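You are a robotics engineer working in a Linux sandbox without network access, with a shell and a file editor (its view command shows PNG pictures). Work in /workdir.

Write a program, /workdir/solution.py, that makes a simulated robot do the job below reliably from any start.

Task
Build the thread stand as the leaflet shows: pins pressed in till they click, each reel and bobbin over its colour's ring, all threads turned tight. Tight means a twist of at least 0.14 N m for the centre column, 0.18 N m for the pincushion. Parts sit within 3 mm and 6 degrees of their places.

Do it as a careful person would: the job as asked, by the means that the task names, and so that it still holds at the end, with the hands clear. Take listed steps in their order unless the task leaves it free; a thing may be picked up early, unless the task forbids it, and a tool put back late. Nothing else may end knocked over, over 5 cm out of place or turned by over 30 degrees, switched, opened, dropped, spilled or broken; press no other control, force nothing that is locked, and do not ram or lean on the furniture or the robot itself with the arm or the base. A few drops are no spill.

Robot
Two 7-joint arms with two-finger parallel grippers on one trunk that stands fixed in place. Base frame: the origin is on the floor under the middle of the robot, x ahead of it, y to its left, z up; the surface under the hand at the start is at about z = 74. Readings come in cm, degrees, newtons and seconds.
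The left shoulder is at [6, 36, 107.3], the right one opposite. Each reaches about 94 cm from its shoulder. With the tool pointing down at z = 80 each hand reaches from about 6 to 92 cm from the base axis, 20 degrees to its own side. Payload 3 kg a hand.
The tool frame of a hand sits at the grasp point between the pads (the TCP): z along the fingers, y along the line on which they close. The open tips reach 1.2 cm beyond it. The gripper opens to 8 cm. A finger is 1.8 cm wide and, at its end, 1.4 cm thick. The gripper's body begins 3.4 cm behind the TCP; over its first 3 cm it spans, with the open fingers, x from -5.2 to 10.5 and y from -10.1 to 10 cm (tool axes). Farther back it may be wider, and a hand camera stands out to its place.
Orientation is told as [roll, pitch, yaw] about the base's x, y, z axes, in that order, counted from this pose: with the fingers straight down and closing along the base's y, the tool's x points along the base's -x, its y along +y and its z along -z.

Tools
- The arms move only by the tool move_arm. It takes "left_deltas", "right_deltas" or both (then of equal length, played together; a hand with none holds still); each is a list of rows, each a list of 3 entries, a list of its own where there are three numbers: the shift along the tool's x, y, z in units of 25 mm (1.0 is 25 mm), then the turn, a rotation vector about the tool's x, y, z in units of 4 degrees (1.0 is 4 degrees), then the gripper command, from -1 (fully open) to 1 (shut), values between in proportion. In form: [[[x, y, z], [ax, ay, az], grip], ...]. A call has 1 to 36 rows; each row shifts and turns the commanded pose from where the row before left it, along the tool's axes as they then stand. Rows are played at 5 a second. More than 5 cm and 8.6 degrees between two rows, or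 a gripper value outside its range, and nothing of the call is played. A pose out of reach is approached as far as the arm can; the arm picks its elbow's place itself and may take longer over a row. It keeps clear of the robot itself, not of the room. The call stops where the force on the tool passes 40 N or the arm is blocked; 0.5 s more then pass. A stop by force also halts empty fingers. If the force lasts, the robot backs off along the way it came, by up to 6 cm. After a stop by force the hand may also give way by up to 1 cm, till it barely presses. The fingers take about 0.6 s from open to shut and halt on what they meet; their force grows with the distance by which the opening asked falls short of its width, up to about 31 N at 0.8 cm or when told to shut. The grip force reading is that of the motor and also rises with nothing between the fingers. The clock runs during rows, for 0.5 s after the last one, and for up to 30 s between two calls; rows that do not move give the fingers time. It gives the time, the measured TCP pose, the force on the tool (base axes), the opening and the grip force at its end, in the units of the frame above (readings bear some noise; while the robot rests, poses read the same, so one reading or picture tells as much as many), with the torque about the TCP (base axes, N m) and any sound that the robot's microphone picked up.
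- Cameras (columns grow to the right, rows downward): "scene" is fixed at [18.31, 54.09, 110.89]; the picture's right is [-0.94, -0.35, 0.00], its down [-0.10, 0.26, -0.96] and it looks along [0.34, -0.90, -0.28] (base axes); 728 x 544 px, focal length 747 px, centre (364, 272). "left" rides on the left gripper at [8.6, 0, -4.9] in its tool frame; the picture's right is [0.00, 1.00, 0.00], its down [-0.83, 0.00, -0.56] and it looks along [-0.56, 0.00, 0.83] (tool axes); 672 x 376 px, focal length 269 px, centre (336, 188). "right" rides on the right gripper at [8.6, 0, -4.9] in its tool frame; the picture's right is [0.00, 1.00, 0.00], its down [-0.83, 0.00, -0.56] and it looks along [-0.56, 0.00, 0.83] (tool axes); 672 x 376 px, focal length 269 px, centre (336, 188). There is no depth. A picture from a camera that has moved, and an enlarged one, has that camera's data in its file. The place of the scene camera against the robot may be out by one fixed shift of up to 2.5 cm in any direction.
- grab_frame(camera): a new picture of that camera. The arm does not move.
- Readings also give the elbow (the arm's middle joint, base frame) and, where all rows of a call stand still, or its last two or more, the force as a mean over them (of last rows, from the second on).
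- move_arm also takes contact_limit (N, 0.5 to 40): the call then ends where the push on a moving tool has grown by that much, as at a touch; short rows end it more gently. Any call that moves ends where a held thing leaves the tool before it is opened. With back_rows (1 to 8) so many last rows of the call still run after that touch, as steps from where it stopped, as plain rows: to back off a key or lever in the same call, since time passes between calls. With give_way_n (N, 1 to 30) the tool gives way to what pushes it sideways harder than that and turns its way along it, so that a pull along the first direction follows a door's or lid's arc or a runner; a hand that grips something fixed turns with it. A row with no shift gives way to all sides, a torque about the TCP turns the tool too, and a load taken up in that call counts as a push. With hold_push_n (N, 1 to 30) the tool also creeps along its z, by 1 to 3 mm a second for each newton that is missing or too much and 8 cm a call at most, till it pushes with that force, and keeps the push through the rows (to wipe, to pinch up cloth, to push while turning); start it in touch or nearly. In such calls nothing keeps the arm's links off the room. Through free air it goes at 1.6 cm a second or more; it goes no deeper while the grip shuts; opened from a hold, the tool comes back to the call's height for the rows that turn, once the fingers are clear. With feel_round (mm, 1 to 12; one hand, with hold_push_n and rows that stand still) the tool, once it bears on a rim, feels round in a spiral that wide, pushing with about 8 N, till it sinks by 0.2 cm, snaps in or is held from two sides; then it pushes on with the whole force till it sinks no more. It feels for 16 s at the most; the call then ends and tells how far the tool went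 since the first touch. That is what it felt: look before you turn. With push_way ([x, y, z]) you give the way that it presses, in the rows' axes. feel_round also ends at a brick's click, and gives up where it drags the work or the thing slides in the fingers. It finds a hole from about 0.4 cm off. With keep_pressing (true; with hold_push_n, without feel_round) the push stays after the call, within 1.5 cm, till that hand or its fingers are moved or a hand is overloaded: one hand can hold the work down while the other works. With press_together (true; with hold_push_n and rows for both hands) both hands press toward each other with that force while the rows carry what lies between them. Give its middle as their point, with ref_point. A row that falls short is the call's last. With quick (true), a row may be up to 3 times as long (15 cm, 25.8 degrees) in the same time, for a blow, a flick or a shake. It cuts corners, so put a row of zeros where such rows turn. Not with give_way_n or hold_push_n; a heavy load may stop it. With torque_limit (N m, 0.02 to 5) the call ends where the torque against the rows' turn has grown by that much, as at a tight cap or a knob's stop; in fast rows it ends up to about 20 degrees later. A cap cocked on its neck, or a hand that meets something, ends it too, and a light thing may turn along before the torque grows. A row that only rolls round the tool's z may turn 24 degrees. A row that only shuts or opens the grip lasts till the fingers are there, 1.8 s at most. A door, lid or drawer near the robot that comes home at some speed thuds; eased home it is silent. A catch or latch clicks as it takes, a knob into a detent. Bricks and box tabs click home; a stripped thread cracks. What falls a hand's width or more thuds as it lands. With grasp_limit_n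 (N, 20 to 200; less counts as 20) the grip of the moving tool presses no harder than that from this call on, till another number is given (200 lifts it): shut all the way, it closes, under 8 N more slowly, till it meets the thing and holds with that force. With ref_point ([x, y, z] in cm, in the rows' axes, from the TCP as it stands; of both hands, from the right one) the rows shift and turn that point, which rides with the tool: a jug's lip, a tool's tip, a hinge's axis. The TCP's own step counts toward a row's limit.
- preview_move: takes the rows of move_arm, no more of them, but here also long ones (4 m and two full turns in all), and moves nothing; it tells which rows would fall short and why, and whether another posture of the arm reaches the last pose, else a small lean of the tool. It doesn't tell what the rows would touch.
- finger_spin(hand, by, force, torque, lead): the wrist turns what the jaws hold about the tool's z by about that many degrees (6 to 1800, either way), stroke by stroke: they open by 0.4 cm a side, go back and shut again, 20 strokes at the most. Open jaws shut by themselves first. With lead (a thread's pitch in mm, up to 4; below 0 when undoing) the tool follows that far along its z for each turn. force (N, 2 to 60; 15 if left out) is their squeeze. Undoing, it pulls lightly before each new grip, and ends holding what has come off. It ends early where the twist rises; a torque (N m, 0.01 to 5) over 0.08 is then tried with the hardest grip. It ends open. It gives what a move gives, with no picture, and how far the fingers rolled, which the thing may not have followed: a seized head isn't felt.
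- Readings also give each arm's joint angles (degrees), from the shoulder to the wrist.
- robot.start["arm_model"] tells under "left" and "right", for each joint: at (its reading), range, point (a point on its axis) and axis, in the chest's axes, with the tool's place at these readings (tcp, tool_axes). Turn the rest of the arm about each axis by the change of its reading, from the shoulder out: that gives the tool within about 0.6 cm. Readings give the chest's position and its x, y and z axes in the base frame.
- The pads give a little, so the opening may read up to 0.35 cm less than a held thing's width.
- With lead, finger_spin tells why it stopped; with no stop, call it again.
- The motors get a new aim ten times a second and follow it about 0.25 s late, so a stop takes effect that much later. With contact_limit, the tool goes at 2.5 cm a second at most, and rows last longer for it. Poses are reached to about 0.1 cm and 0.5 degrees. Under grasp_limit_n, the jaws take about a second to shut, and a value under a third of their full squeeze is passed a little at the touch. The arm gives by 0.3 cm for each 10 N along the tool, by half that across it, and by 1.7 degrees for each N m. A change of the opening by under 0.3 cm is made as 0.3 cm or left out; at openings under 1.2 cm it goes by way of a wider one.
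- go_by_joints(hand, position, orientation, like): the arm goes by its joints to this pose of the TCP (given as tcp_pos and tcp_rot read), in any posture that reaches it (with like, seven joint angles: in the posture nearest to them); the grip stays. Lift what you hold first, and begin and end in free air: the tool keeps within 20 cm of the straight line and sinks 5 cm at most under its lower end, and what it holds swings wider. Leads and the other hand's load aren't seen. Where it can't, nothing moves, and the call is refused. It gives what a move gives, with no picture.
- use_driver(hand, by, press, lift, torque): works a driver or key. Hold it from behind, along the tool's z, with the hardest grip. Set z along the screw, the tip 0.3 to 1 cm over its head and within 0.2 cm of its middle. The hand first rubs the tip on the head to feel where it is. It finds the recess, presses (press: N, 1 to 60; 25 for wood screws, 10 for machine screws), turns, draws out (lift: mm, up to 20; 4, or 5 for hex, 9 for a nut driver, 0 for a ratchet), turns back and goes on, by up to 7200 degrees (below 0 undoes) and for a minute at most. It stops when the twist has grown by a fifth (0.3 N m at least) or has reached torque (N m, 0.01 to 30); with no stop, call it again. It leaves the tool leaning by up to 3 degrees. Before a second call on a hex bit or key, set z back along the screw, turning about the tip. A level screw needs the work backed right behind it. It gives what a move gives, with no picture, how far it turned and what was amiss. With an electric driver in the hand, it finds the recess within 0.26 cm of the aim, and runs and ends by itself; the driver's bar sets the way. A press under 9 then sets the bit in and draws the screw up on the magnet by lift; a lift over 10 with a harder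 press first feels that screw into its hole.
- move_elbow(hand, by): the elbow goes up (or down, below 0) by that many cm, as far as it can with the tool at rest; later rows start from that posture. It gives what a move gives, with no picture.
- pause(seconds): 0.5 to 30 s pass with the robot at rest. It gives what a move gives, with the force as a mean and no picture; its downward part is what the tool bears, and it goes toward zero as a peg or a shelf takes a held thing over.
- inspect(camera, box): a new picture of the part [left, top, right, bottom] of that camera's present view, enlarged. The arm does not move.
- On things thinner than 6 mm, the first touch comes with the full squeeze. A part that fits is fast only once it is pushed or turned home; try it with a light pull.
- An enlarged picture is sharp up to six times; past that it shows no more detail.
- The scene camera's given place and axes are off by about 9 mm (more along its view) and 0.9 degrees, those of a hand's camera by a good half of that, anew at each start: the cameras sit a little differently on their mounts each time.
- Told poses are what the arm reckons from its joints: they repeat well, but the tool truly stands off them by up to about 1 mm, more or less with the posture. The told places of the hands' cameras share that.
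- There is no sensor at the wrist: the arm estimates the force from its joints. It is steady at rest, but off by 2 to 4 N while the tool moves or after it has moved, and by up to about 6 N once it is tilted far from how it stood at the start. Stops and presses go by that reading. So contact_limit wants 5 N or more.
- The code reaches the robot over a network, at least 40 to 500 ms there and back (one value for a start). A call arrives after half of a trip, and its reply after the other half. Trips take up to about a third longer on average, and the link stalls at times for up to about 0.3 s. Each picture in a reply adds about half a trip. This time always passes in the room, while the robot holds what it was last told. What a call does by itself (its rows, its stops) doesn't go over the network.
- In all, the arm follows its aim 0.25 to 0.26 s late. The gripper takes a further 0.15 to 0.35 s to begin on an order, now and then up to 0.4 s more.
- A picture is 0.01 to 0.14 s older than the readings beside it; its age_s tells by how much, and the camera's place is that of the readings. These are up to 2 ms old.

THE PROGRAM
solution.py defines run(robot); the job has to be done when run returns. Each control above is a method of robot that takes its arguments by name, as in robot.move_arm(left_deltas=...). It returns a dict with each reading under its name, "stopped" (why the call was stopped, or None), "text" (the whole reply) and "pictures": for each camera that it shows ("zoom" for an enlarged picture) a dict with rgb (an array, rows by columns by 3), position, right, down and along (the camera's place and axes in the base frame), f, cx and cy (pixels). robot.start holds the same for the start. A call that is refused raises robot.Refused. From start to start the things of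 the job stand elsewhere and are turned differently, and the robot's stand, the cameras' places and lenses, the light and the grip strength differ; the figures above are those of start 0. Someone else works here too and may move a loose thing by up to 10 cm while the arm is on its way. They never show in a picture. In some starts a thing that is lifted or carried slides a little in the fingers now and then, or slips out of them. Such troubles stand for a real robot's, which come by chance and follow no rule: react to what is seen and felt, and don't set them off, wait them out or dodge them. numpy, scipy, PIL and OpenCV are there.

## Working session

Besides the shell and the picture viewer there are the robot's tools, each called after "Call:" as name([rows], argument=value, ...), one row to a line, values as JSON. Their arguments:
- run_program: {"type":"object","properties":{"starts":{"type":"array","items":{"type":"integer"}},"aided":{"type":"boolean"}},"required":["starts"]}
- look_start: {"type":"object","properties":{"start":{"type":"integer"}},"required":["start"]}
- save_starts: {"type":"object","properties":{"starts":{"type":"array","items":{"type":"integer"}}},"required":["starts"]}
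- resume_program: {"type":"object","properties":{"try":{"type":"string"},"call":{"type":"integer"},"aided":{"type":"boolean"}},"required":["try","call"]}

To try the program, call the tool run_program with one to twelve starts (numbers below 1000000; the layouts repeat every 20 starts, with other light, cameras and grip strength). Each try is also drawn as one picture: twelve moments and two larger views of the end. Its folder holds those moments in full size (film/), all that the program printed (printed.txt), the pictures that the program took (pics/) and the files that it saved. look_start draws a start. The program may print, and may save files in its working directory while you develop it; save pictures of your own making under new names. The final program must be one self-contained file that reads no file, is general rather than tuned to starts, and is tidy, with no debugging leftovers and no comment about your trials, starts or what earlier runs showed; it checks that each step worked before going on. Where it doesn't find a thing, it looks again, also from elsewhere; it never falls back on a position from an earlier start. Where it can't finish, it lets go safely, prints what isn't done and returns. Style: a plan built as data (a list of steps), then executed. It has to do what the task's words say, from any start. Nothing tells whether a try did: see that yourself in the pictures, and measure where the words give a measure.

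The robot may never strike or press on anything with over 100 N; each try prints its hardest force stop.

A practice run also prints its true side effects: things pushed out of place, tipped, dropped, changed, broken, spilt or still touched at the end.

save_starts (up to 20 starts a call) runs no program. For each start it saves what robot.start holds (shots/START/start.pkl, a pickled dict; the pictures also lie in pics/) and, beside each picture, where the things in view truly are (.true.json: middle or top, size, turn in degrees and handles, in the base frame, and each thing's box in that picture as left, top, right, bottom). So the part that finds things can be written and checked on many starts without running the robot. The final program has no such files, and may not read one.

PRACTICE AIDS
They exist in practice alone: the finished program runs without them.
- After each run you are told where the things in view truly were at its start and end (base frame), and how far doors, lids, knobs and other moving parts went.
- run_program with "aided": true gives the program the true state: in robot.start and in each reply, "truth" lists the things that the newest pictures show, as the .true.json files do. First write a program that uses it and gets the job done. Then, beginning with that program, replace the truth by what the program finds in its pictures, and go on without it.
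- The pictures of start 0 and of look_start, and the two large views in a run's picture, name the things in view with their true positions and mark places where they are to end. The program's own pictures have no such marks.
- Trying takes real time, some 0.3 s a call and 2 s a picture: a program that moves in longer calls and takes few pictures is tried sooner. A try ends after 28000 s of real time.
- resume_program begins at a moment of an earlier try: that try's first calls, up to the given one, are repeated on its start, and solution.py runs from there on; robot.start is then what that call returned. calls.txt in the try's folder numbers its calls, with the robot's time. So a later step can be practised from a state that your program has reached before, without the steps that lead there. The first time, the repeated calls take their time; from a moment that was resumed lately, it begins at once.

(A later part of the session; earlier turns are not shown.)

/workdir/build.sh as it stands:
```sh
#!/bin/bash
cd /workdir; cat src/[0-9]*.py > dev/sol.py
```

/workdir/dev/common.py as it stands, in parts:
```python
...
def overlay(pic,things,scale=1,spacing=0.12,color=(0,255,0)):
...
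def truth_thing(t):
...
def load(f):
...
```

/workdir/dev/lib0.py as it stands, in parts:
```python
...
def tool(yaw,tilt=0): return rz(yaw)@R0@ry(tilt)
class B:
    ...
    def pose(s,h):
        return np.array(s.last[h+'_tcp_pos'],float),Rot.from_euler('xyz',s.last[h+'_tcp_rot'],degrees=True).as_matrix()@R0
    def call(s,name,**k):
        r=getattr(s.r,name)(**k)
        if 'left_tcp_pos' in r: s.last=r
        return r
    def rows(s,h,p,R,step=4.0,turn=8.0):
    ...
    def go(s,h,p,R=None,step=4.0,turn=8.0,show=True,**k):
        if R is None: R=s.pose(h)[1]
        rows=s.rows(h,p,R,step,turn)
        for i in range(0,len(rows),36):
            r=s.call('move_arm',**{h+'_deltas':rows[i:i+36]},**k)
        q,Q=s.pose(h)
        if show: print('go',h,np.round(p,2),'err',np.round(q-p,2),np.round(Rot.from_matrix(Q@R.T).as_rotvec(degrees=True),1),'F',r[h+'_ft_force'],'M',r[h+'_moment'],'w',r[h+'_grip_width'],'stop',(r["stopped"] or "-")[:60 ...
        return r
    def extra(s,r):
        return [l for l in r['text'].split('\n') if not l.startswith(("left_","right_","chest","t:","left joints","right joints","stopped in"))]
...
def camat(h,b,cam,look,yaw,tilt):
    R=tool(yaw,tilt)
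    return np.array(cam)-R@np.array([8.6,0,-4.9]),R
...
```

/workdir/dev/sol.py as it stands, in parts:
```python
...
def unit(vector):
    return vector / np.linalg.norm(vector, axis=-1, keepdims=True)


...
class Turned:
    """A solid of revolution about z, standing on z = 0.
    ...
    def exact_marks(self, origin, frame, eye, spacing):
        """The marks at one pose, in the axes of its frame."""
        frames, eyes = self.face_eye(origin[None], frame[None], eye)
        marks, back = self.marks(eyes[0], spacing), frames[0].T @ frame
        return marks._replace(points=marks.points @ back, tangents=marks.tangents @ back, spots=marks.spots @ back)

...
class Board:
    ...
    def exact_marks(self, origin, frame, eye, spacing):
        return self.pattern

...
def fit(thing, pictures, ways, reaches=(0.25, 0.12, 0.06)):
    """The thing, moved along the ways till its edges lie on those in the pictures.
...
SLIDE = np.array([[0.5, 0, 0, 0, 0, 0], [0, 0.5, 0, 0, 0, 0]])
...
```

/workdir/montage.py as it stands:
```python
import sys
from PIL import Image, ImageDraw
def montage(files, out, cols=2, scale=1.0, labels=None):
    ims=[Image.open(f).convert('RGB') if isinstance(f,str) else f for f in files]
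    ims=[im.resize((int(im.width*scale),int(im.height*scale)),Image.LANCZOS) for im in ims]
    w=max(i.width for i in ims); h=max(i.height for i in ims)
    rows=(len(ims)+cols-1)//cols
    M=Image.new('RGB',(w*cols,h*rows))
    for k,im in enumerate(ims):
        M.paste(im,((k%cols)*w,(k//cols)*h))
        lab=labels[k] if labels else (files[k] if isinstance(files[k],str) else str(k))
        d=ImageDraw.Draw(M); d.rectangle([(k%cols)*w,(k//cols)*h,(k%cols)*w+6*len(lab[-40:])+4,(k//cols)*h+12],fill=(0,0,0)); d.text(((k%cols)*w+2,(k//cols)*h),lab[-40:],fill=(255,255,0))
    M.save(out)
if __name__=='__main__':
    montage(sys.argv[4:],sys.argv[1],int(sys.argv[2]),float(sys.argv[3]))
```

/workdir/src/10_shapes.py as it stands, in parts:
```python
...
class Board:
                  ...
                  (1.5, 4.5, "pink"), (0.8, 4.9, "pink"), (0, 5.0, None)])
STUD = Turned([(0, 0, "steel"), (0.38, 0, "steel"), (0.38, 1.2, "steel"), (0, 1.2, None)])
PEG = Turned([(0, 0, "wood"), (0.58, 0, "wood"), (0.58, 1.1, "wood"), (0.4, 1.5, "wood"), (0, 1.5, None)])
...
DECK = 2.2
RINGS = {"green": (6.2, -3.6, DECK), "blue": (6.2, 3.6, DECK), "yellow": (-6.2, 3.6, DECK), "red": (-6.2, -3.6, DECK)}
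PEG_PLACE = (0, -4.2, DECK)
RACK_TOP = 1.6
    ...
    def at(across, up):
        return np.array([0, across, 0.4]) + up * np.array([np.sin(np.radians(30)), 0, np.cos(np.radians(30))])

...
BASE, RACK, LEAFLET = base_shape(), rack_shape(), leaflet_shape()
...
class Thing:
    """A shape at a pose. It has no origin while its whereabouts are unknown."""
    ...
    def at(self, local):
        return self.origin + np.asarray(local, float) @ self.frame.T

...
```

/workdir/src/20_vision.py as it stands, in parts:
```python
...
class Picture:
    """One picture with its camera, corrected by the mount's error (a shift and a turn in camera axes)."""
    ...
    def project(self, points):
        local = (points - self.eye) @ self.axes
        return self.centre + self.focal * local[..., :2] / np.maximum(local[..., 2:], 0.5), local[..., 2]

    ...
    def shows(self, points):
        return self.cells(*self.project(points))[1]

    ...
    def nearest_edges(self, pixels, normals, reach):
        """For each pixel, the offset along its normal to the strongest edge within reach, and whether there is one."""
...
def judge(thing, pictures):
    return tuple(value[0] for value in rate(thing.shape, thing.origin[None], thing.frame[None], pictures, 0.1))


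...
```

View /workdir/pics/a.png

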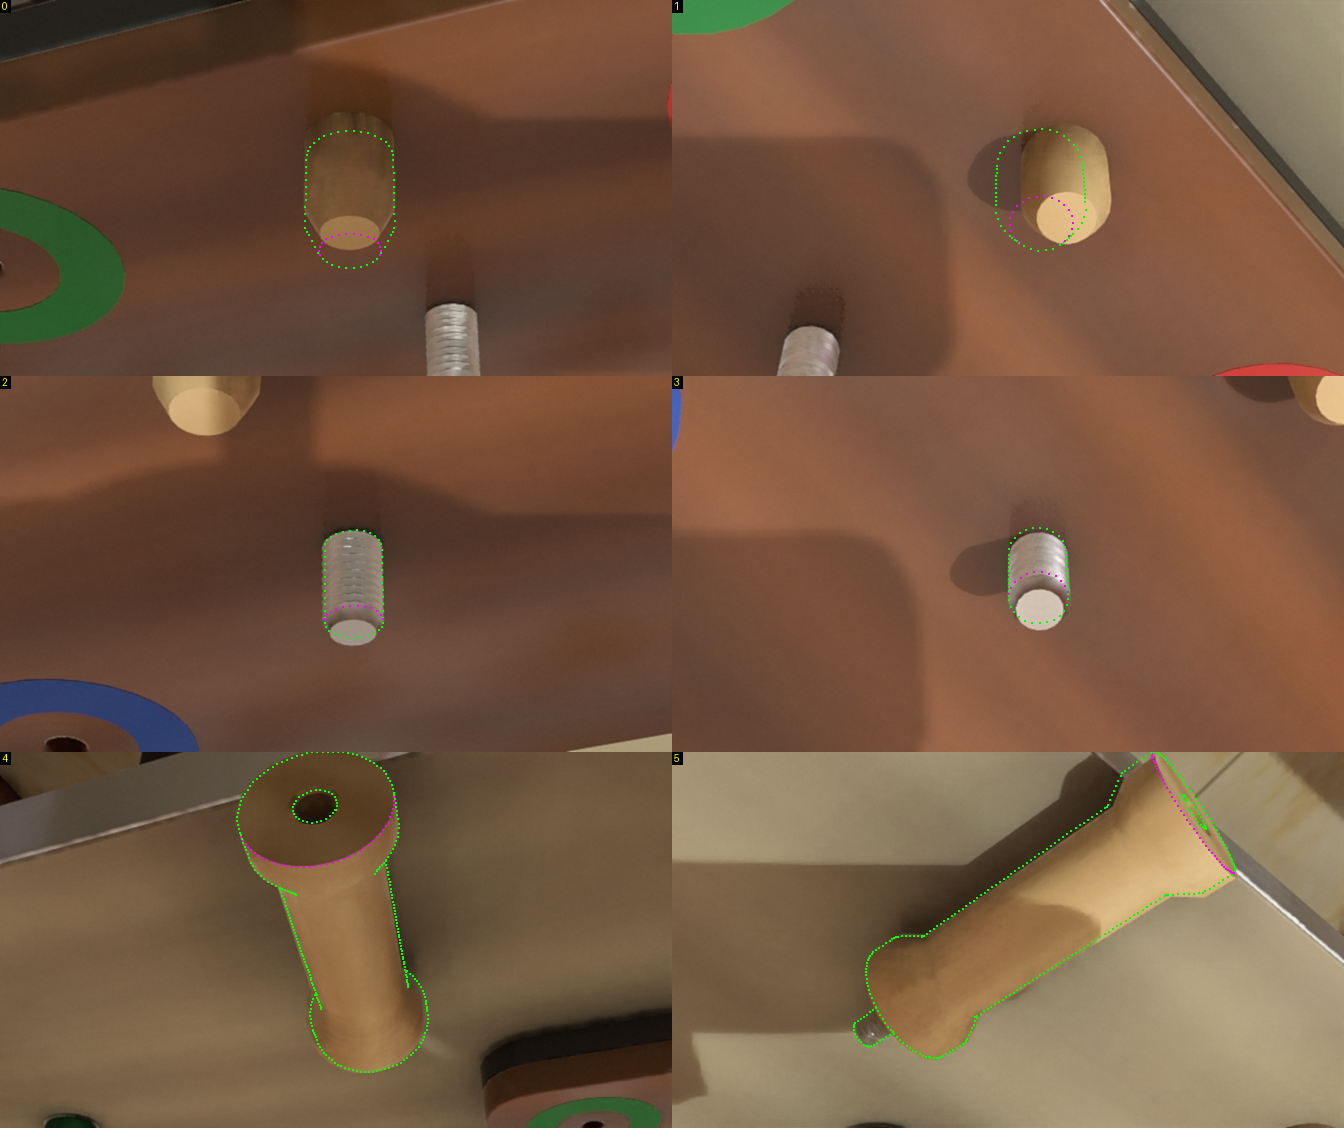

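View /workdir/pics/b.png

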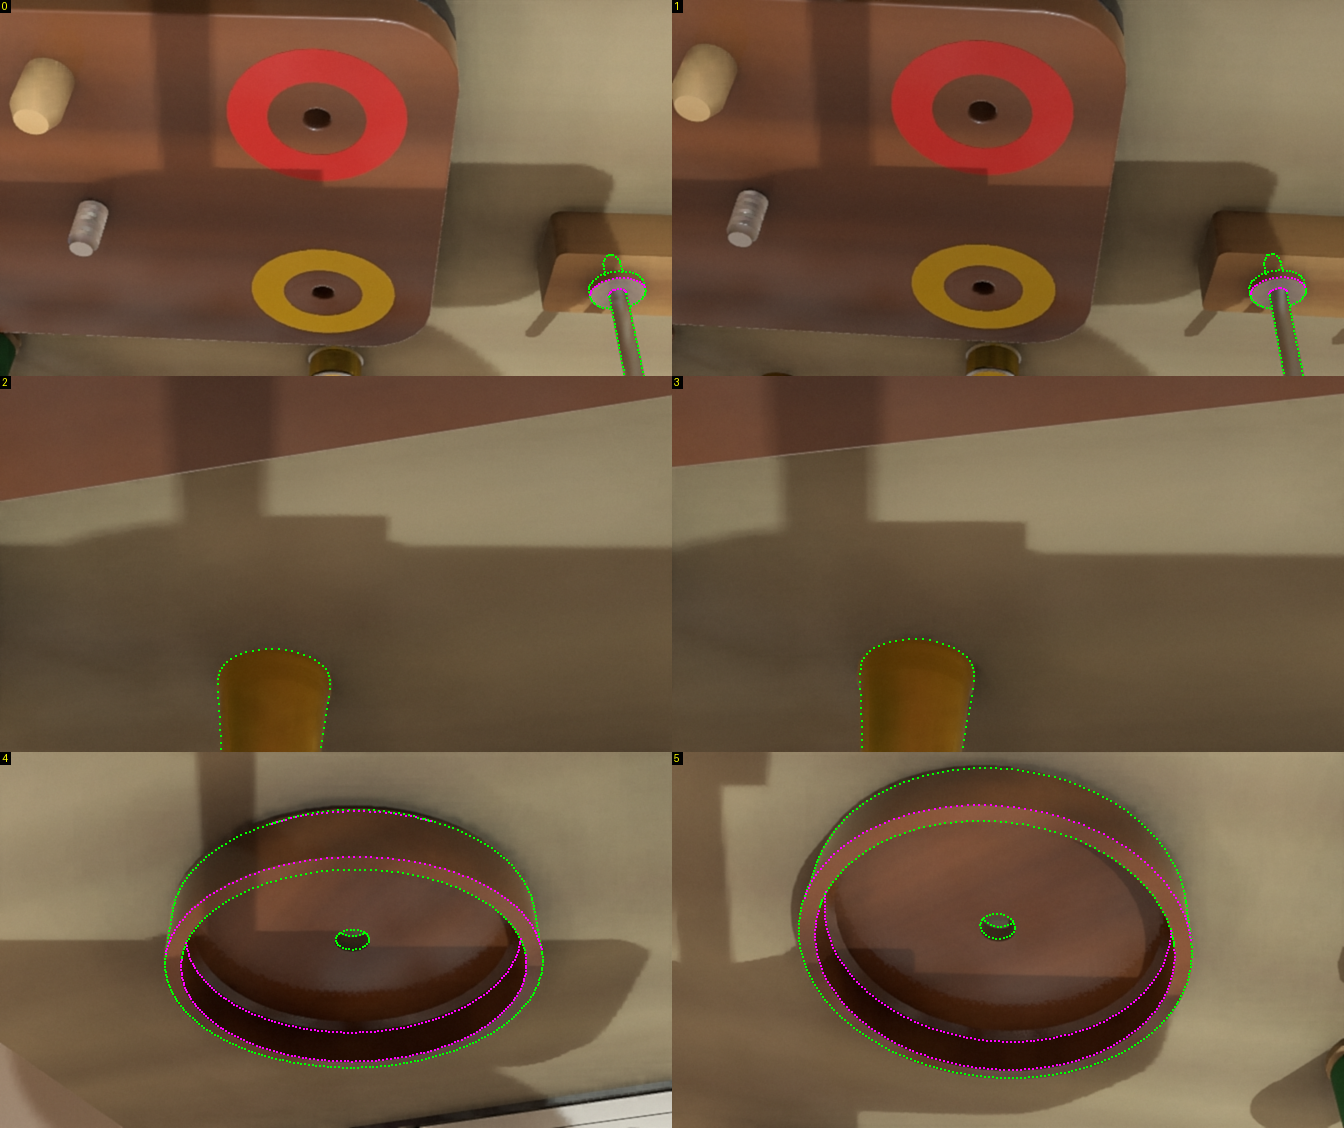

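```bash
cd /workdir; head -c 1500 runs/010_start30/calls.txt; python3 - <<'E'
import pickle,numpy as np
from scipy.spatial.transform import Rotation as R
D=pickle.load(open('runs/010_start30/data.pkl','rb'))
for k,s,(p,Rm) in D['shots']: print(k,p.round(1),R.from_matrix(Rm@np.diag([-1,1,-1])).as_euler('xyz',degrees=True).round(0))
E
```

```text
1 3.3 s move_arm
2 5.3 s move_arm
3 5.5 s grab_frame
4 8.8 s move_arm
5 9.1 s grab_frame
6 11.6 s move_arm
7 11.9 s grab_frame
8 14.6 s move_arm
9 14.9 s grab_frame
10 17.6 s move_arm
11 17.9 s grab_frame
12 20.2 s move_arm
13 20.4 s grab_frame
14 23.1 s move_arm
15 23.4 s grab_frame
16 26.1 s move_arm
17 26.4 s grab_frame
18 29.9 s move_arm
19 30.2 s inspect
20 33.7 s move_arm
21 34.0 s inspect
22 37.7 s move_arm
23 38.0 s inspect
24 42.1 s move_arm
25 42.4 s inspect
26 45.9 s move_arm
27 46.1 s inspect
28 49.7 s move_arm
29 49.9 s inspect
30 53.4 s move_arm
31 53.7 s inspect
32 58.8 s move_arm
33 59.1 s inspect
34 62.1 s move_arm
35 62.4 s inspect
36 64.7 s move_arm
37 65.0 s inspect
38 66.1 s move_arm
39 66.3 s inspect
40 68.2 s move_arm
41 68.4 s inspect
42 69.5 s move_arm
43 69.8 s inspect
44 72.3 s move_arm
45 72.6 s inspect
46 74.6 s move_arm
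47 74.8 s inspect
48 77.2 s move_arm
49 77.4 s inspect
50 78.5 s move_arm
51 78.8 s inspect
52 80.7 s move_arm
53 81.0 s grab_frame
54 82.1 s move_arm
55 82.4 s grab_frame
far [ 46.8 -38.  107.6] [-0. -3.  0.]
far [ 47.   -5.  107.6] [ 0. -3.  0.]
near [51.5  6.  92.4] [ 0. 30.  0.]
near [ 51.5 -17.   92.5] [-0. 30. -0.]
near [ 51.5 -40.   92.5] [ 0. 30. -0.]
near [ 63.5 -40.   95. ] [ 0. 15.  0.]
near [ 63.5 -17.1  95. ] [-0. 15. -0.]
near [63.6  6.  95. ] [-0. 15. -0.]
cal [ 54.4 -16.8  89.2] [ -0.  -5. -70.]
cal [ 55.1 -21.5  97.7] [ 0. 20.  0.]
cal [ 55.1 -26.4  89.1] [-0. -5. 80.]
peg [ 45.  -19.1  87.6] [ -0. -20. -20.]
peg [ 50.4 -23.1  89.6] [-0.  5. 50.]
stud [ 49.2 -19.   87.4] [  0. -20. -20.]
stud [ 54.7 -23.1  89.5] [ 0.  5. 50.]
centre column [ 34.3 -29.6  86.2] [ -0. -20. -20.]
centre column [ 38.9 -33.   87.8] [-2.  1. 40.]
reel pin [ 47.9 -13.8  88.5] [ -3. -14.   0.]
reel pin [ 48.2 -13.8  88.4] [ -3. -14.   2.]
thimble [ 59.2 -19.4  86.2] [ -1. -19. -14.]
thimble [ 59.6 -19.7  86.2] [ -1. -18. -10.]
button dish [ 55.4 -38.2  85.5] [  0. -20. -20.]
button dish [ 57.3 -39.8  86.1] [ -4. -11.   6.]
rack [ 54.6 -14.3  85.8] [ -2. -17.  -9.]
rack [ 54.6 -13.9  85.8] [ -1. -17.  -7.]
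leaflet [ 56.4 -24.   97.2] [ -0. -23.  -2.]
leaflet [ 56.4 -23.5  97.2] [ -0. -23.  -3.]
```

View /workdir/runs/010_start30/film.png

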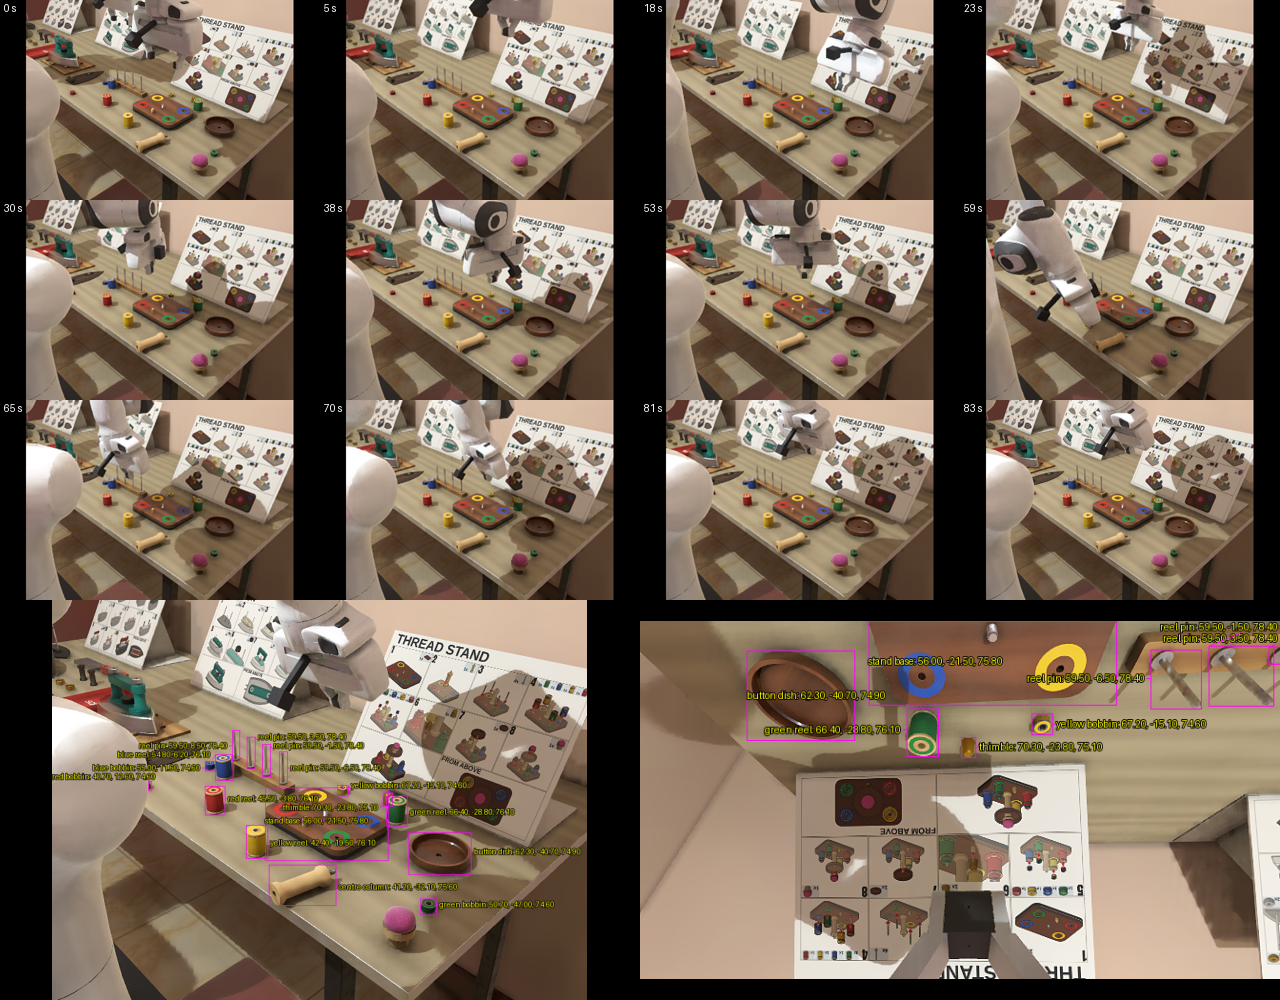

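```bash
cd /workdir; cp solution.py dev/collector.py; cat > solution.py <<'E'
import sys; sys.path.insert(0,'/workdir/dev')
from lib0 import *
def run(robot):
    b=B(robot); h='right'; b.g[h]=1
    def aimed(P,d,yaw,tilt):
        R=tool(yaw,tilt); al=R@np.array([-.5625,0,.8268])
        p,R=camat(h,b,np.array(P)-al*d,None,yaw,tilt)
        pv=robot.preview_move(right_deltas=b.rows(h,p,R)); print('PV',pv['text'][:400])
        r=b.go(h,p,R); print('   J',r['right_joint angles'],r['right_elbow'], r['stopped'])
    print(robot.start['right_joint angles'])
    aimed([41.2,-32.1,75.6],21,-20,-20)
    aimed([41.2,-32.1,75.6],21,50,5)
    aimed([59.5,-6.5,78.4],21,-20,-20)
    aimed([59.5,-6.5,78.4],21,50,5)
E
```

```text
(no output)
```

Call:
resume_program(try="runs/010_start30", call=30, aided=true)

```text
start 30: the program ran to its end; ended at 65 s after 8 calls; force stops 0; side effects: none; picture: runs/012_start30/film.png
truly, at the start (base frame, cm): stand base middle [56.0, -21.5, 75.8], turned -90.0 degrees; red reel middle [45.5, -3.8, 76.1], turned -34.0 degrees; red bobbin middle [40.7, 12.6, 74.6], turned 10.0 degrees; yellow reel middle [42.4, -19.5, 76.1], turned 69.0 degrees; yellow bobbin middle [67.2, -15.1, 74.6], turned 165.0 degrees; blue reel middle [54.8, 6.2, 76.1], turned -95.0 degrees; blue bobbin middle [55.0, 11.6, 74.6], turned 177.0 degrees; green reel middle [66.4, -28.8, 76.1], turned -179.0 degrees; green bobbin middle [50.7, -47.0, 74.6], turned -104.0 degrees; thimble middle [70.3, -23.8, 75.1], turned 74.0 degrees; button dish middle [62.3, -40.7, 74.9], turned -52.0 degrees; reel pin middle [59.5, 8.5, 78.4], turned 90.0 degrees; reel pin middle [59.5, 3.5, 78.4], turned 90.0 degrees; reel pin middle [59.5, -1.5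, 78.4], turned 90.0 degrees; reel pin middle [59.5, -6.5, 78.4], turned 90.0 degrees; centre column middle [41.2, -32.1, 75.6], turned -12.0 degrees
truly, at the end (base frame, cm): stand base middle [56.0, -21.5, 75.8], turned -90.0 degrees; red reel middle [45.5, -3.8, 76.1], turned -34.0 degrees; yellow reel middle [42.4, -19.5, 76.1], turned 69.0 degrees; yellow bobbin middle [67.2, -15.1, 74.6], turned 165.0 degrees; blue reel middle [54.8, 6.2, 76.1], turned -95.0 degrees; blue bobbin middle [55.0, 11.6, 74.6], turned 177.0 degrees; green reel middle [66.4, -28.8, 76.1], turned -179.0 degrees; green bobbin middle [50.7, -47.0, 74.6], turned -104.0 degrees; thimble middle [70.3, -23.8, 75.1], turned 74.0 degrees; button dish middle [62.3, -40.7, 74.9], turned -52.0 degrees; reel pin middle [59.5, 8.5, 78.4], turned 90.0 degrees; reel pin middle [59.5, 3.5, 78.4], turned 90.0 degrees; reel pin middle [59.5, -1.5, 78.4], turned 90.0 degrees; reel pin middle [59.5, -6.5, 78.4], turned 90.0 degrees; centre column middle [41.2, -32.1, 75.6], turned -12.0 degrees; pincushion middle [42.6, -47.9, 76.5], turned 127.0 degrees
[6.7, 10.5, 8.7, 133.5, -6.7, 40.5, -29.6]
PV every row is in reach
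go right [ 34.36 -29.61  86.21] err [-0.01  0.01  0.1 ] [-0.2  0.2  0.2] F [1.2, -1.5, -0.2] M [0.27, 0.08, -0.05] w 0.0 stop - []
   J [-19.5, -2.1, 62.2, 167.6, 104.5, -16.4, -43.8] [11.01, -30.0, 138.99] None
PV right hand would fall short: row 9, 10 (row 9: joint 5, 6 at its end (1 is at the shoulder); short by 0.5 cm and 4.0 degrees; another posture of the arm reaches the last pose)
go right [ 39.84 -33.72  88.3 ] err [-0.9   0.67 -0.47] [  1.1  -4.4 -10.3] F [0.3, 1.1, 0.5] M [-0.04, -0.02, 0.05] w 0.0 stop - ['right hand out of reach, approached as far as the arm can: row 9 (row 9: joint 5, 6 at its end (1 is at the shoulder); short by 0.5 cm and 4.0 degrees)']
   J [-18.8, 12.7, 30.1, 137.2, 163.4, -32.7, -194.9] [20.5, -36.61, 136.6] None
PV right hand would fall short: row 7, 8, 9 (row 7: joint 5, 6 at its end (1 is at the shoulder); short by 3.7 cm and 7.0 degrees; another posture of the arm reaches the last pose)
go right [52.66 -4.01 89.01] err [-4.67 -9.81 -0.62] [-1.6  6.4 19.6] F [0.1, -0.2, -0.8] M [0.08, -0.12, -0.04] w 0.0 stop - ['right hand out of reach, approached as far as the arm can: row 7 (row 7: joint 5, 6 at its end (1 is at the shoulder); short by 3.7 cm and 7.0 degrees)']
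   J [37.4, 24.0, -2.8, 114.4, 163.1, -32.7, -131.6] [22.51, -23.92, 132.8] None
PV right hand would fall short: row 1, 2, 3, 4, 5, 6, 7 (row 1: joint 5, 6 at its end (1 is at the shoulder); short by 1.5 cm and 6.0 degrees; another posture of the arm reaches the last pose)
go right [58.14 -8.12 91.1 ] err [-9.92 -5.66 -2.69] [  6.  -18.8 -48.2] F [-0.5, -1.0, -1.1] M [0.13, -0.16, -0.06] w 0.0 stop - ['right hand out of reach, approached as far as the arm can: row 1 (row 1: joint 5, 6 at its end (1 is at the shoulder); short by 1.5 cm and 6.0 degrees)']
   J [36.6, 24.2, -2.1, 114.1, 163.0, -32.6, -132.8] [22.6, -23.99, 132.81] None
```

```bash
cd /workdir; cat > solution.py <<'E'
import sys; sys.path.insert(0,'/workdir/dev')
from lib0 import *
def run(robot):
    b=B(robot); h='right'; b.g[h]=1; shots=[]
    def shot(tag,cam,yaw,tilt,zoom=None):
        p,R=camat(h,b,cam,None,yaw,tilt)
        rows=b.rows(h,p,R)+[[[0,0,0],[0,0,0],1]]*3
        for i in range(0,len(rows),36): r=b.call('move_arm',right_deltas=rows[i:i+36])
        print(tag,r['right_joint angles'],b.extra(r))
        if zoom is None: r=b.call('grab_frame',camera=h); f=r['pictures'][h]
        else: r=b.call('inspect',camera=h,box=zoom); f=r['pictures']['zoom']
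        shots.append((tag,f,b.pose(h)))
    def aimed(tag,P,d,yaw,tilt,z):
        R=tool(yaw,tilt); al=R@np.array([-.5625,0,.8268])
        shot(tag,np.array(P)-al*d,yaw,tilt,[int(336-336/z),int(188-188/z),int(336+336/z),int(188+188/z)])
    for yaw,tilt in [(-30,-18),(30,5)]: aimed('thimble',(70.3,-23.8,75.1),21,yaw,tilt,6)
    for yaw,tilt in [(20,-15),(60,10)]: aimed('reel pin',(59.5,-6.5,78.4),21,yaw,tilt,3)
    for yaw,tilt in [(60,-5),(10,10)]: aimed('rack',(59.5,1,75),24,yaw,tilt,1.6)
    shot('leaflet',(52,-22,100),0,-15); shot('leaflet',(55,-42,100),20,-10)
    b.go(h,(50,-48,98),tool(-90,0))
    for yaw,tilt in [(-90,-25),(-140,0),(-170,-30)]: aimed('pincushion',(42.6,-47.9,76.5),24,yaw,tilt,4.5)
    pickle.dump(shots,open('extra.pkl','wb'))
E
```

```text
(no output)
```

Call:
resume_program(try="runs/010_start30", call=30)

```text
start 30: the program ran to its end; ended at 91 s after 23 calls; force stops 0; side effects: none; picture: runs/013_start30/film.png
truly, at the start (base frame, cm): stand base middle [56.0, -21.5, 75.8], turned -90.0 degrees; red reel middle [45.5, -3.8, 76.1], turned -34.0 degrees; red bobbin middle [40.7, 12.6, 74.6], turned 10.0 degrees; yellow reel middle [42.4, -19.5, 76.1], turned 69.0 degrees; yellow bobbin middle [67.2, -15.1, 74.6], turned 165.0 degrees; blue reel middle [54.8, 6.2, 76.1], turned -95.0 degrees; blue bobbin middle [55.0, 11.6, 74.6], turned 177.0 degrees; green reel middle [66.4, -28.8, 76.1], turned -179.0 degrees; green bobbin middle [50.7, -47.0, 74.6], turned -104.0 degrees; thimble middle [70.3, -23.8, 75.1], turned 74.0 degrees; button dish middle [62.3, -40.7, 74.9], turned -52.0 degrees; reel pin middle [59.5, 8.5, 78.4], turned 90.0 degrees; reel pin middle [59.5, 3.5, 78.4], turned 90.0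 degrees; reel pin middle [59.5, -1.5, 78.4], turned 90.0 degrees; reel pin middle [59.5, -6.5, 78.4], turned 90.0 degrees; centre column middle [41.2, -32.1, 75.6], turned -12.0 degrees
truly, at the end (base frame, cm): stand base middle [56.0, -21.5, 75.8], turned -90.0 degrees; red reel middle [45.5, -3.8, 76.1], turned -34.0 degrees; red bobbin middle [40.7, 12.6, 74.6], turned 10.0 degrees; yellow reel middle [42.4, -19.5, 76.1], turned 69.0 degrees; yellow bobbin middle [67.2, -15.1, 74.6], turned 165.0 degrees; blue reel middle [54.8, 6.2, 76.1], turned -95.0 degrees; blue bobbin middle [55.0, 11.6, 74.6], turned 177.0 degrees; green reel middle [66.4, -28.8, 76.1], turned -179.0 degrees; green bobbin middle [50.7, -47.0, 74.6], turned -104.0 degrees; thimble middle [70.3, -23.8, 75.1], turned 74.0 degrees; button dish middle [62.3, -40.7, 74.9], turned -52.0 degrees; reel pin middle [59.5, 8.5, 78.4], turned 90.0 degrees; reel pin middle [59.5, 3.5, 78.4], turned 90.0 degrees; reel pin middle [59.5, -1.5, 78.4], turned 90.0 degrees; reel pin middle [59.5, -6.5, 78.4], turned 90.0 degrees; centre column middle [41.2, -32.1, 75.6], turned -12.0 degrees
thimble [30.3, 24.9, -14.6, 123.8, -19.7, 21.3, 65.2] []
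thimble [2.4, 31.0, 8.8, 104.0, -8.3, 49.9, -14.1] []
reel pin [19.6, 12.2, 9.2, 137.6, -15.2, 16.0, 22.2] []
reel pin [14.4, 25.7, 16.6, 107.2, -14.3, 57.8, -21.2] []
rack [11.6, 21.5, 20.3, 120.6, -8.4, 35.1, -22.9] []
rack [23.4, 30.3, 12.7, 100.3, -2.6, 59.0, 26.2] []
leaflet [11.8, 6.0, 2.6, 130.9, -8.6, 29.2, 21.6] []
leaflet [-2.7, 8.9, -0.7, 126.6, 7.6, 35.4, -29.1] []
go right [ 50 -48  98] err [0.03 0.02 0.06] [ 0.1 -0.2 -0. ] F [0.6, 1.0, 0.0] M [0.07, 0.06, -0.07] w 0.0 stop - []
pincushion [-59.0, -13.7, 66.6, 160.0, -24.4, 31.2, 118.0] []
pincushion [-66.5, -12.0, 56.8, 153.1, 18.1, 34.5, 114.6] []
pincushion [-119.7, -83.4, 93.9, 111.3, 59.0, 99.0, 118.8] []
```

```bash
cd /workdir; cat > dev/t4.py <<'E'
from common import *
D=load('/workdir/runs/010_start30/data.pkl'); base=D['base']
X=[(k,Picture(s,D['mount'])) for k,s,_ in pickle.load(open('/workdir/runs/013_start30/extra.pkl','rb'))]+[(k,p) for k,p in D['pics'] if k in('peg','stud')]
T={t['name']:t for t in D['truth']}
T['pincushion']=dict(name='pincushion',centre=[42.6,-47.9,76.5],yaw=0,tilt=0)
things={n:truth_thing(t) for n,t in T.items()}
things['peg']=Thing('peg',PEG,base.at(PEG_PLACE),base.frame); things['stud']=Thing('stud',STUD,base.at((0,0,DECK)),base.frame)
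things['rack']=Thing('rack',RACK,np.array([59.5,1,74]),np.eye(3))
ims={}
for n in ['peg','stud','reel pin','thimble','pincushion','rack']:
    pics=[p for k,p in X if k==n]
    th=fit(things[n],pics,SLIDE)
    print(n,((th.origin-things[n].origin)@base.frame).round(2),np.round(judge(th,pics),2))
    ims[n]=[overlay(p,[th]) for p in pics]
montage(ims['reel pin']+ims['thimble']+ims['rack'],'/workdir/pics/a.png',2,1)
montage(ims['pincushion']+ims['peg'][:1]+ims['peg'][1:]+ims['stud'][:1],'/workdir/pics/b.png',2,1)
E
sed -i 's/PEG_PLACE = (0, -4.2, DECK)/PEG_PLACE = (0, -4.7, DECK)/; s/(0.38, 1.2, "steel"), (0, 1.2, None)/(0.38, 1.2, "steel"), (0.3, 1.4, "steel"), (0, 1.4, None)/' src/10_shapes.py; ./build.sh; cd dev; python3 t4.py
```

```text
peg [ 0.04 -0.04  0.  ] [0.84 1.   2.  ]
stud [ 0.06 -0.03  0.  ] [0.86 0.9  2.  ]
reel pin [ 0.15 -0.06  0.  ] [0.67 0.58 2.  ]
thimble [ 0.14 -0.12  0.  ] [0.95 0.97 2.  ]
pincushion [ 0.11 -0.13  0.  ] [0.49 0.59 3.  ]
rack [ 0.1  -0.01  0.  ] [0.79 1.   2.  ]
```

View /workdir/pics/a.png

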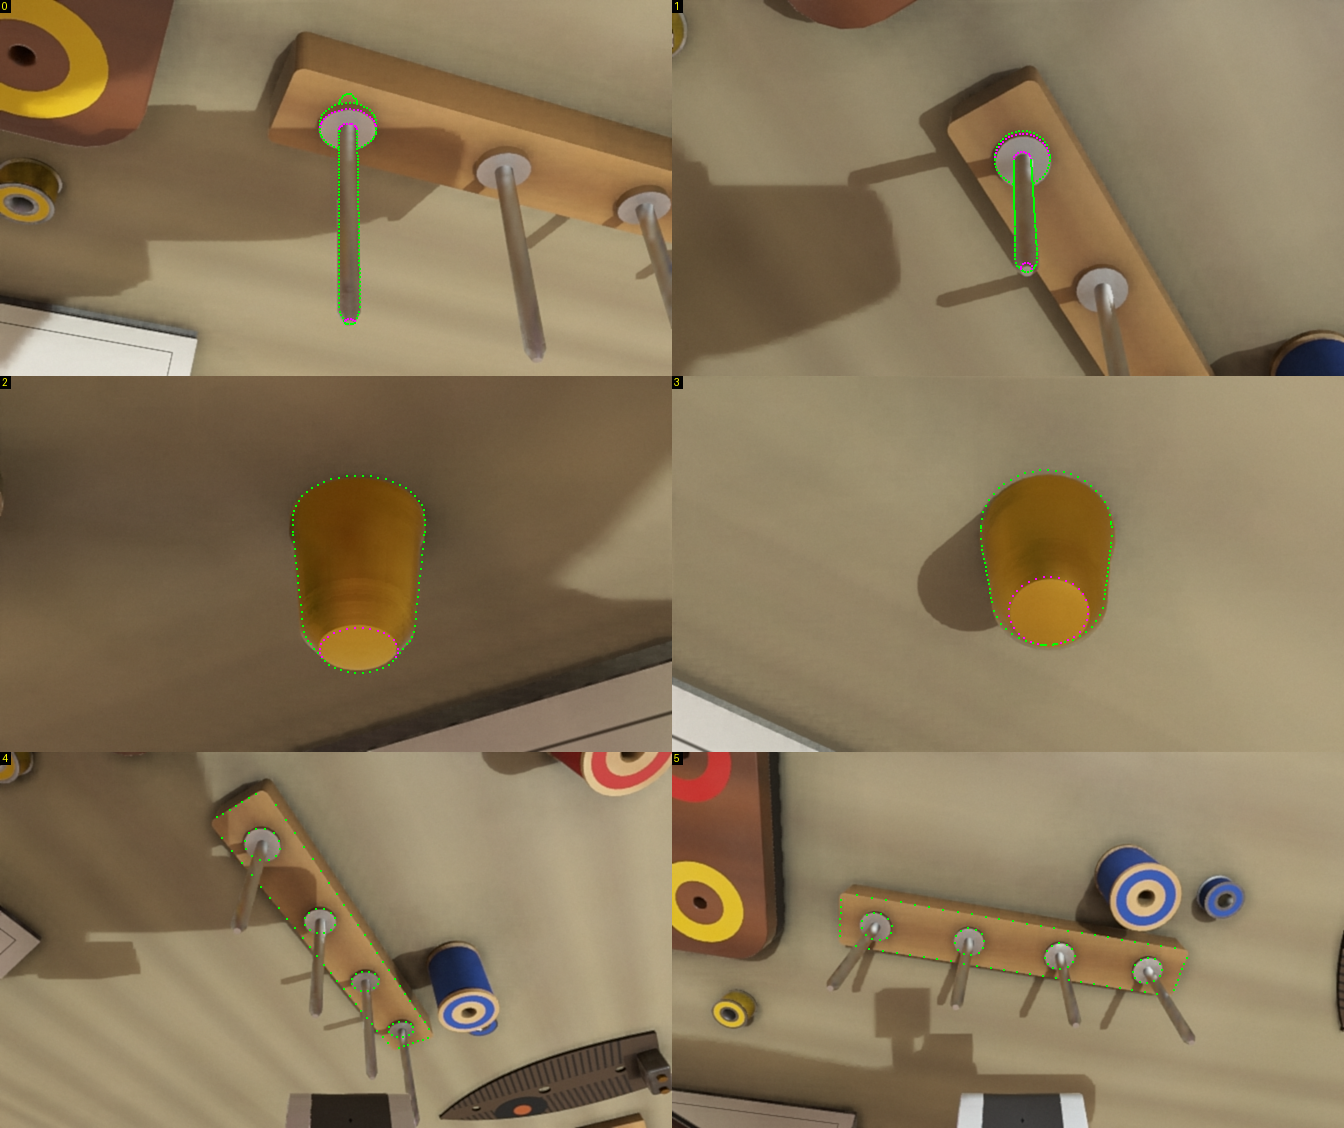

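View /workdir/pics/b.png

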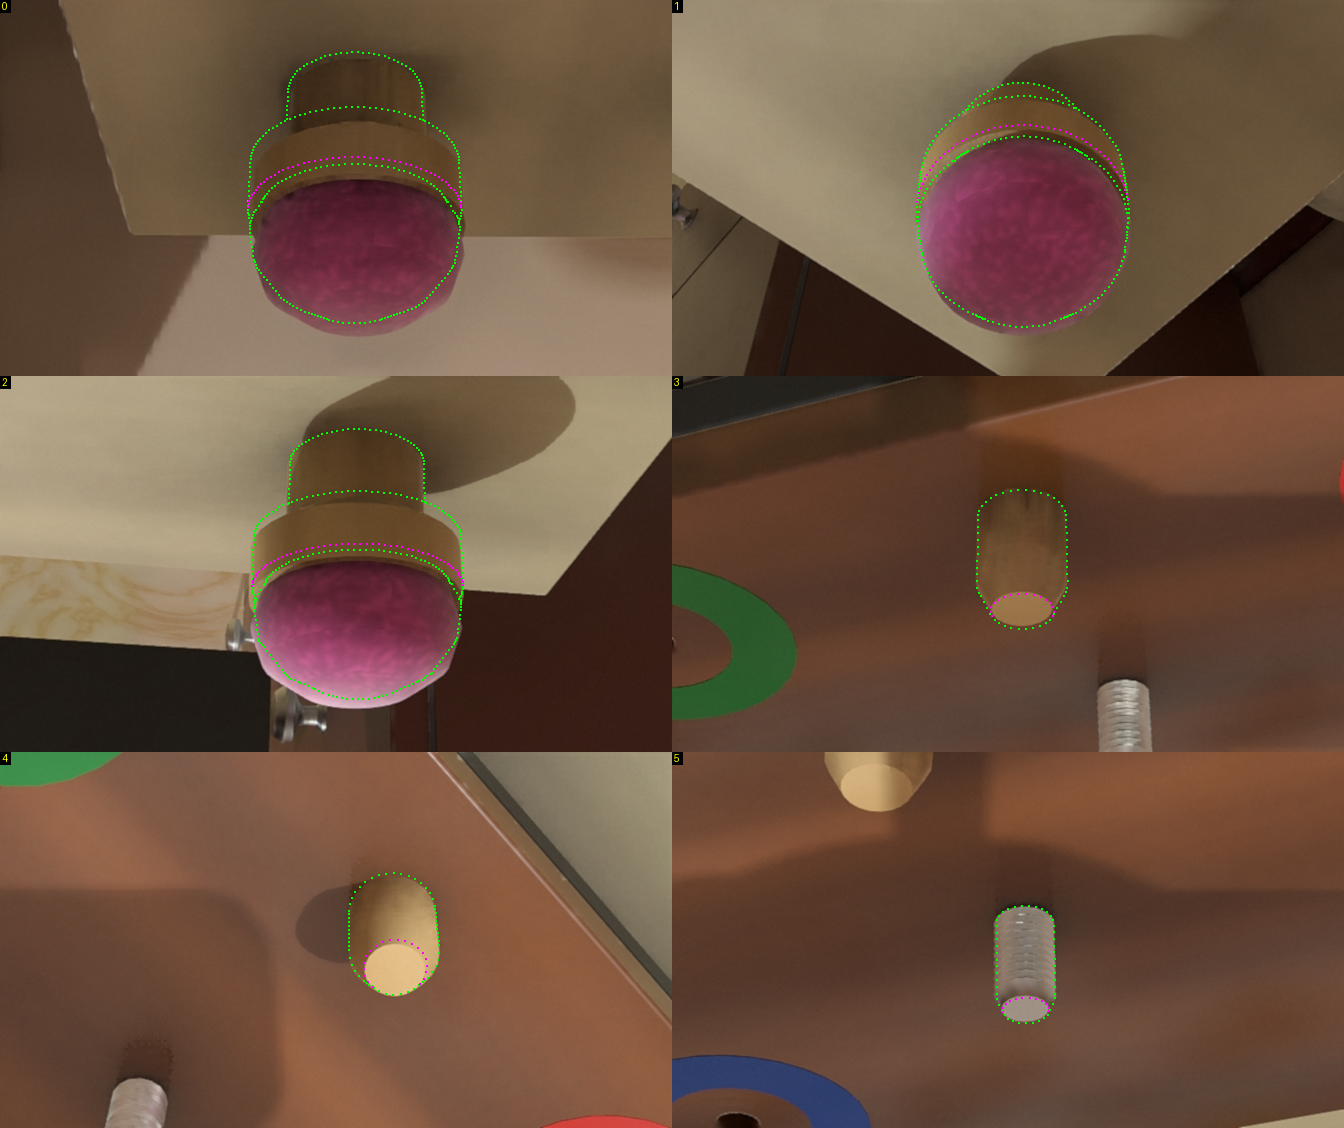

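```bash
cd /workdir; cat > dev/t5.py <<'E'
from common import *
D=load('/workdir/runs/010_start30/data.pkl'); base=D['base']
X=[(k,Picture(s,D['mount'])) for k,s,_ in pickle.load(open('/workdir/runs/013_start30/extra.pkl','rb'))]+[(k,p) for k,p in D['pics'] if k in('peg','stud','centre column','button dish')]
def score(th,pics):
    tot=0
    for p in pics:
        m=th.shape.exact_marks(th.origin,th.frame,p.eye,0.12)
        w=th.at(m.points); ok=p.shows(w); px=p.project(w[ok])[0]
        tg=p.project(w[ok]+0.01*m.tangents[ok]@th.frame.T)[0]-px
        n=unit(tg[:,::-1]*[1,-1]+1e-12)
        off,clear=p.nearest_edges(px,n,8)
        tot+=(m.weights[ok]*clear*np.exp(-(off/2)**2)).sum()/m.weights[ok].sum()
    return tot/len(pics)
def opt(name,make,x,origin,frame=np.eye(3)):
    pics=[p for k,p in X if k==name]
    x=np.array(list(x)+[0,0],float)
    f=lambda x: score(Thing(name,make(x),origin+[x[-2],x[-1],0],frame),pics)
    best=f(x)
    for step in (0.1,0.05,0.05,0.025,0.025):
        for i in range(len(x)):
            for sgn in (1,-1):
                while True:
                    y=x.copy(); y[i]+=sgn*step
                    try: s=f(y)
                    except Exception: break
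                    if s>best+1e-4: best,x=s,y
                    else: break
    print(name,round(best,2),x.round(2))
    return [overlay(p,[Thing(name,make(x),origin+[x[-2],x[-1],0],frame)]) for p in pics]
mk=lambda x:Turned([(0,1,None),(0.45,0,'wood'),(x[0],0,'wood'),(x[0],x[1],'wood'),(2.1,x[2],'wood'),(2.1,x[3],'wood'),(x[4],x[3],'pink'),(x[5],x[6],'pink'),(x[7],x[8],'pink'),(x[9],5,'pink'),(0,5,None)])
a=opt('pincushion',mk,[1.4,1.7,2.1,3.15,1.8,2.1,3.6,1.7,4.5,0.7],np.array([42.6,-47.9,74.]))
mk=lambda x:Turned([(0,0,'steel'),(0.25,0.01,'steel'),(0.25,x[0],'steel'),(x[1],x[0],'steel'),(x[1],x[2],'steel'),(x[3],x[2],'steel'),(x[3],x[4],'steel'),(x[5],x[6],'steel'),(0,x[6],None)])
b=opt('reel pin',mk,[1.1,.8,1.3,.25,7.3,.12,7.65],np.array([59.55,-6.6,74.5]))
L=[p for k,p in X if k=='leaflet']
c=[overlay(L[0],[])]
montage(a+b+c,'/workdir/pics/a.png',2,1)
E
cd dev; python3 t5.py
```

```text
pincushion 0.54 [ 1.35  1.68  2.2   3.2   1.85  2.05  3.85  1.8   4.55  0.52 -0.02 -0.05]
reel pin 0.49 [1.23 0.8  1.27 0.28 7.35 0.12 7.62 0.08 0.  ]
```

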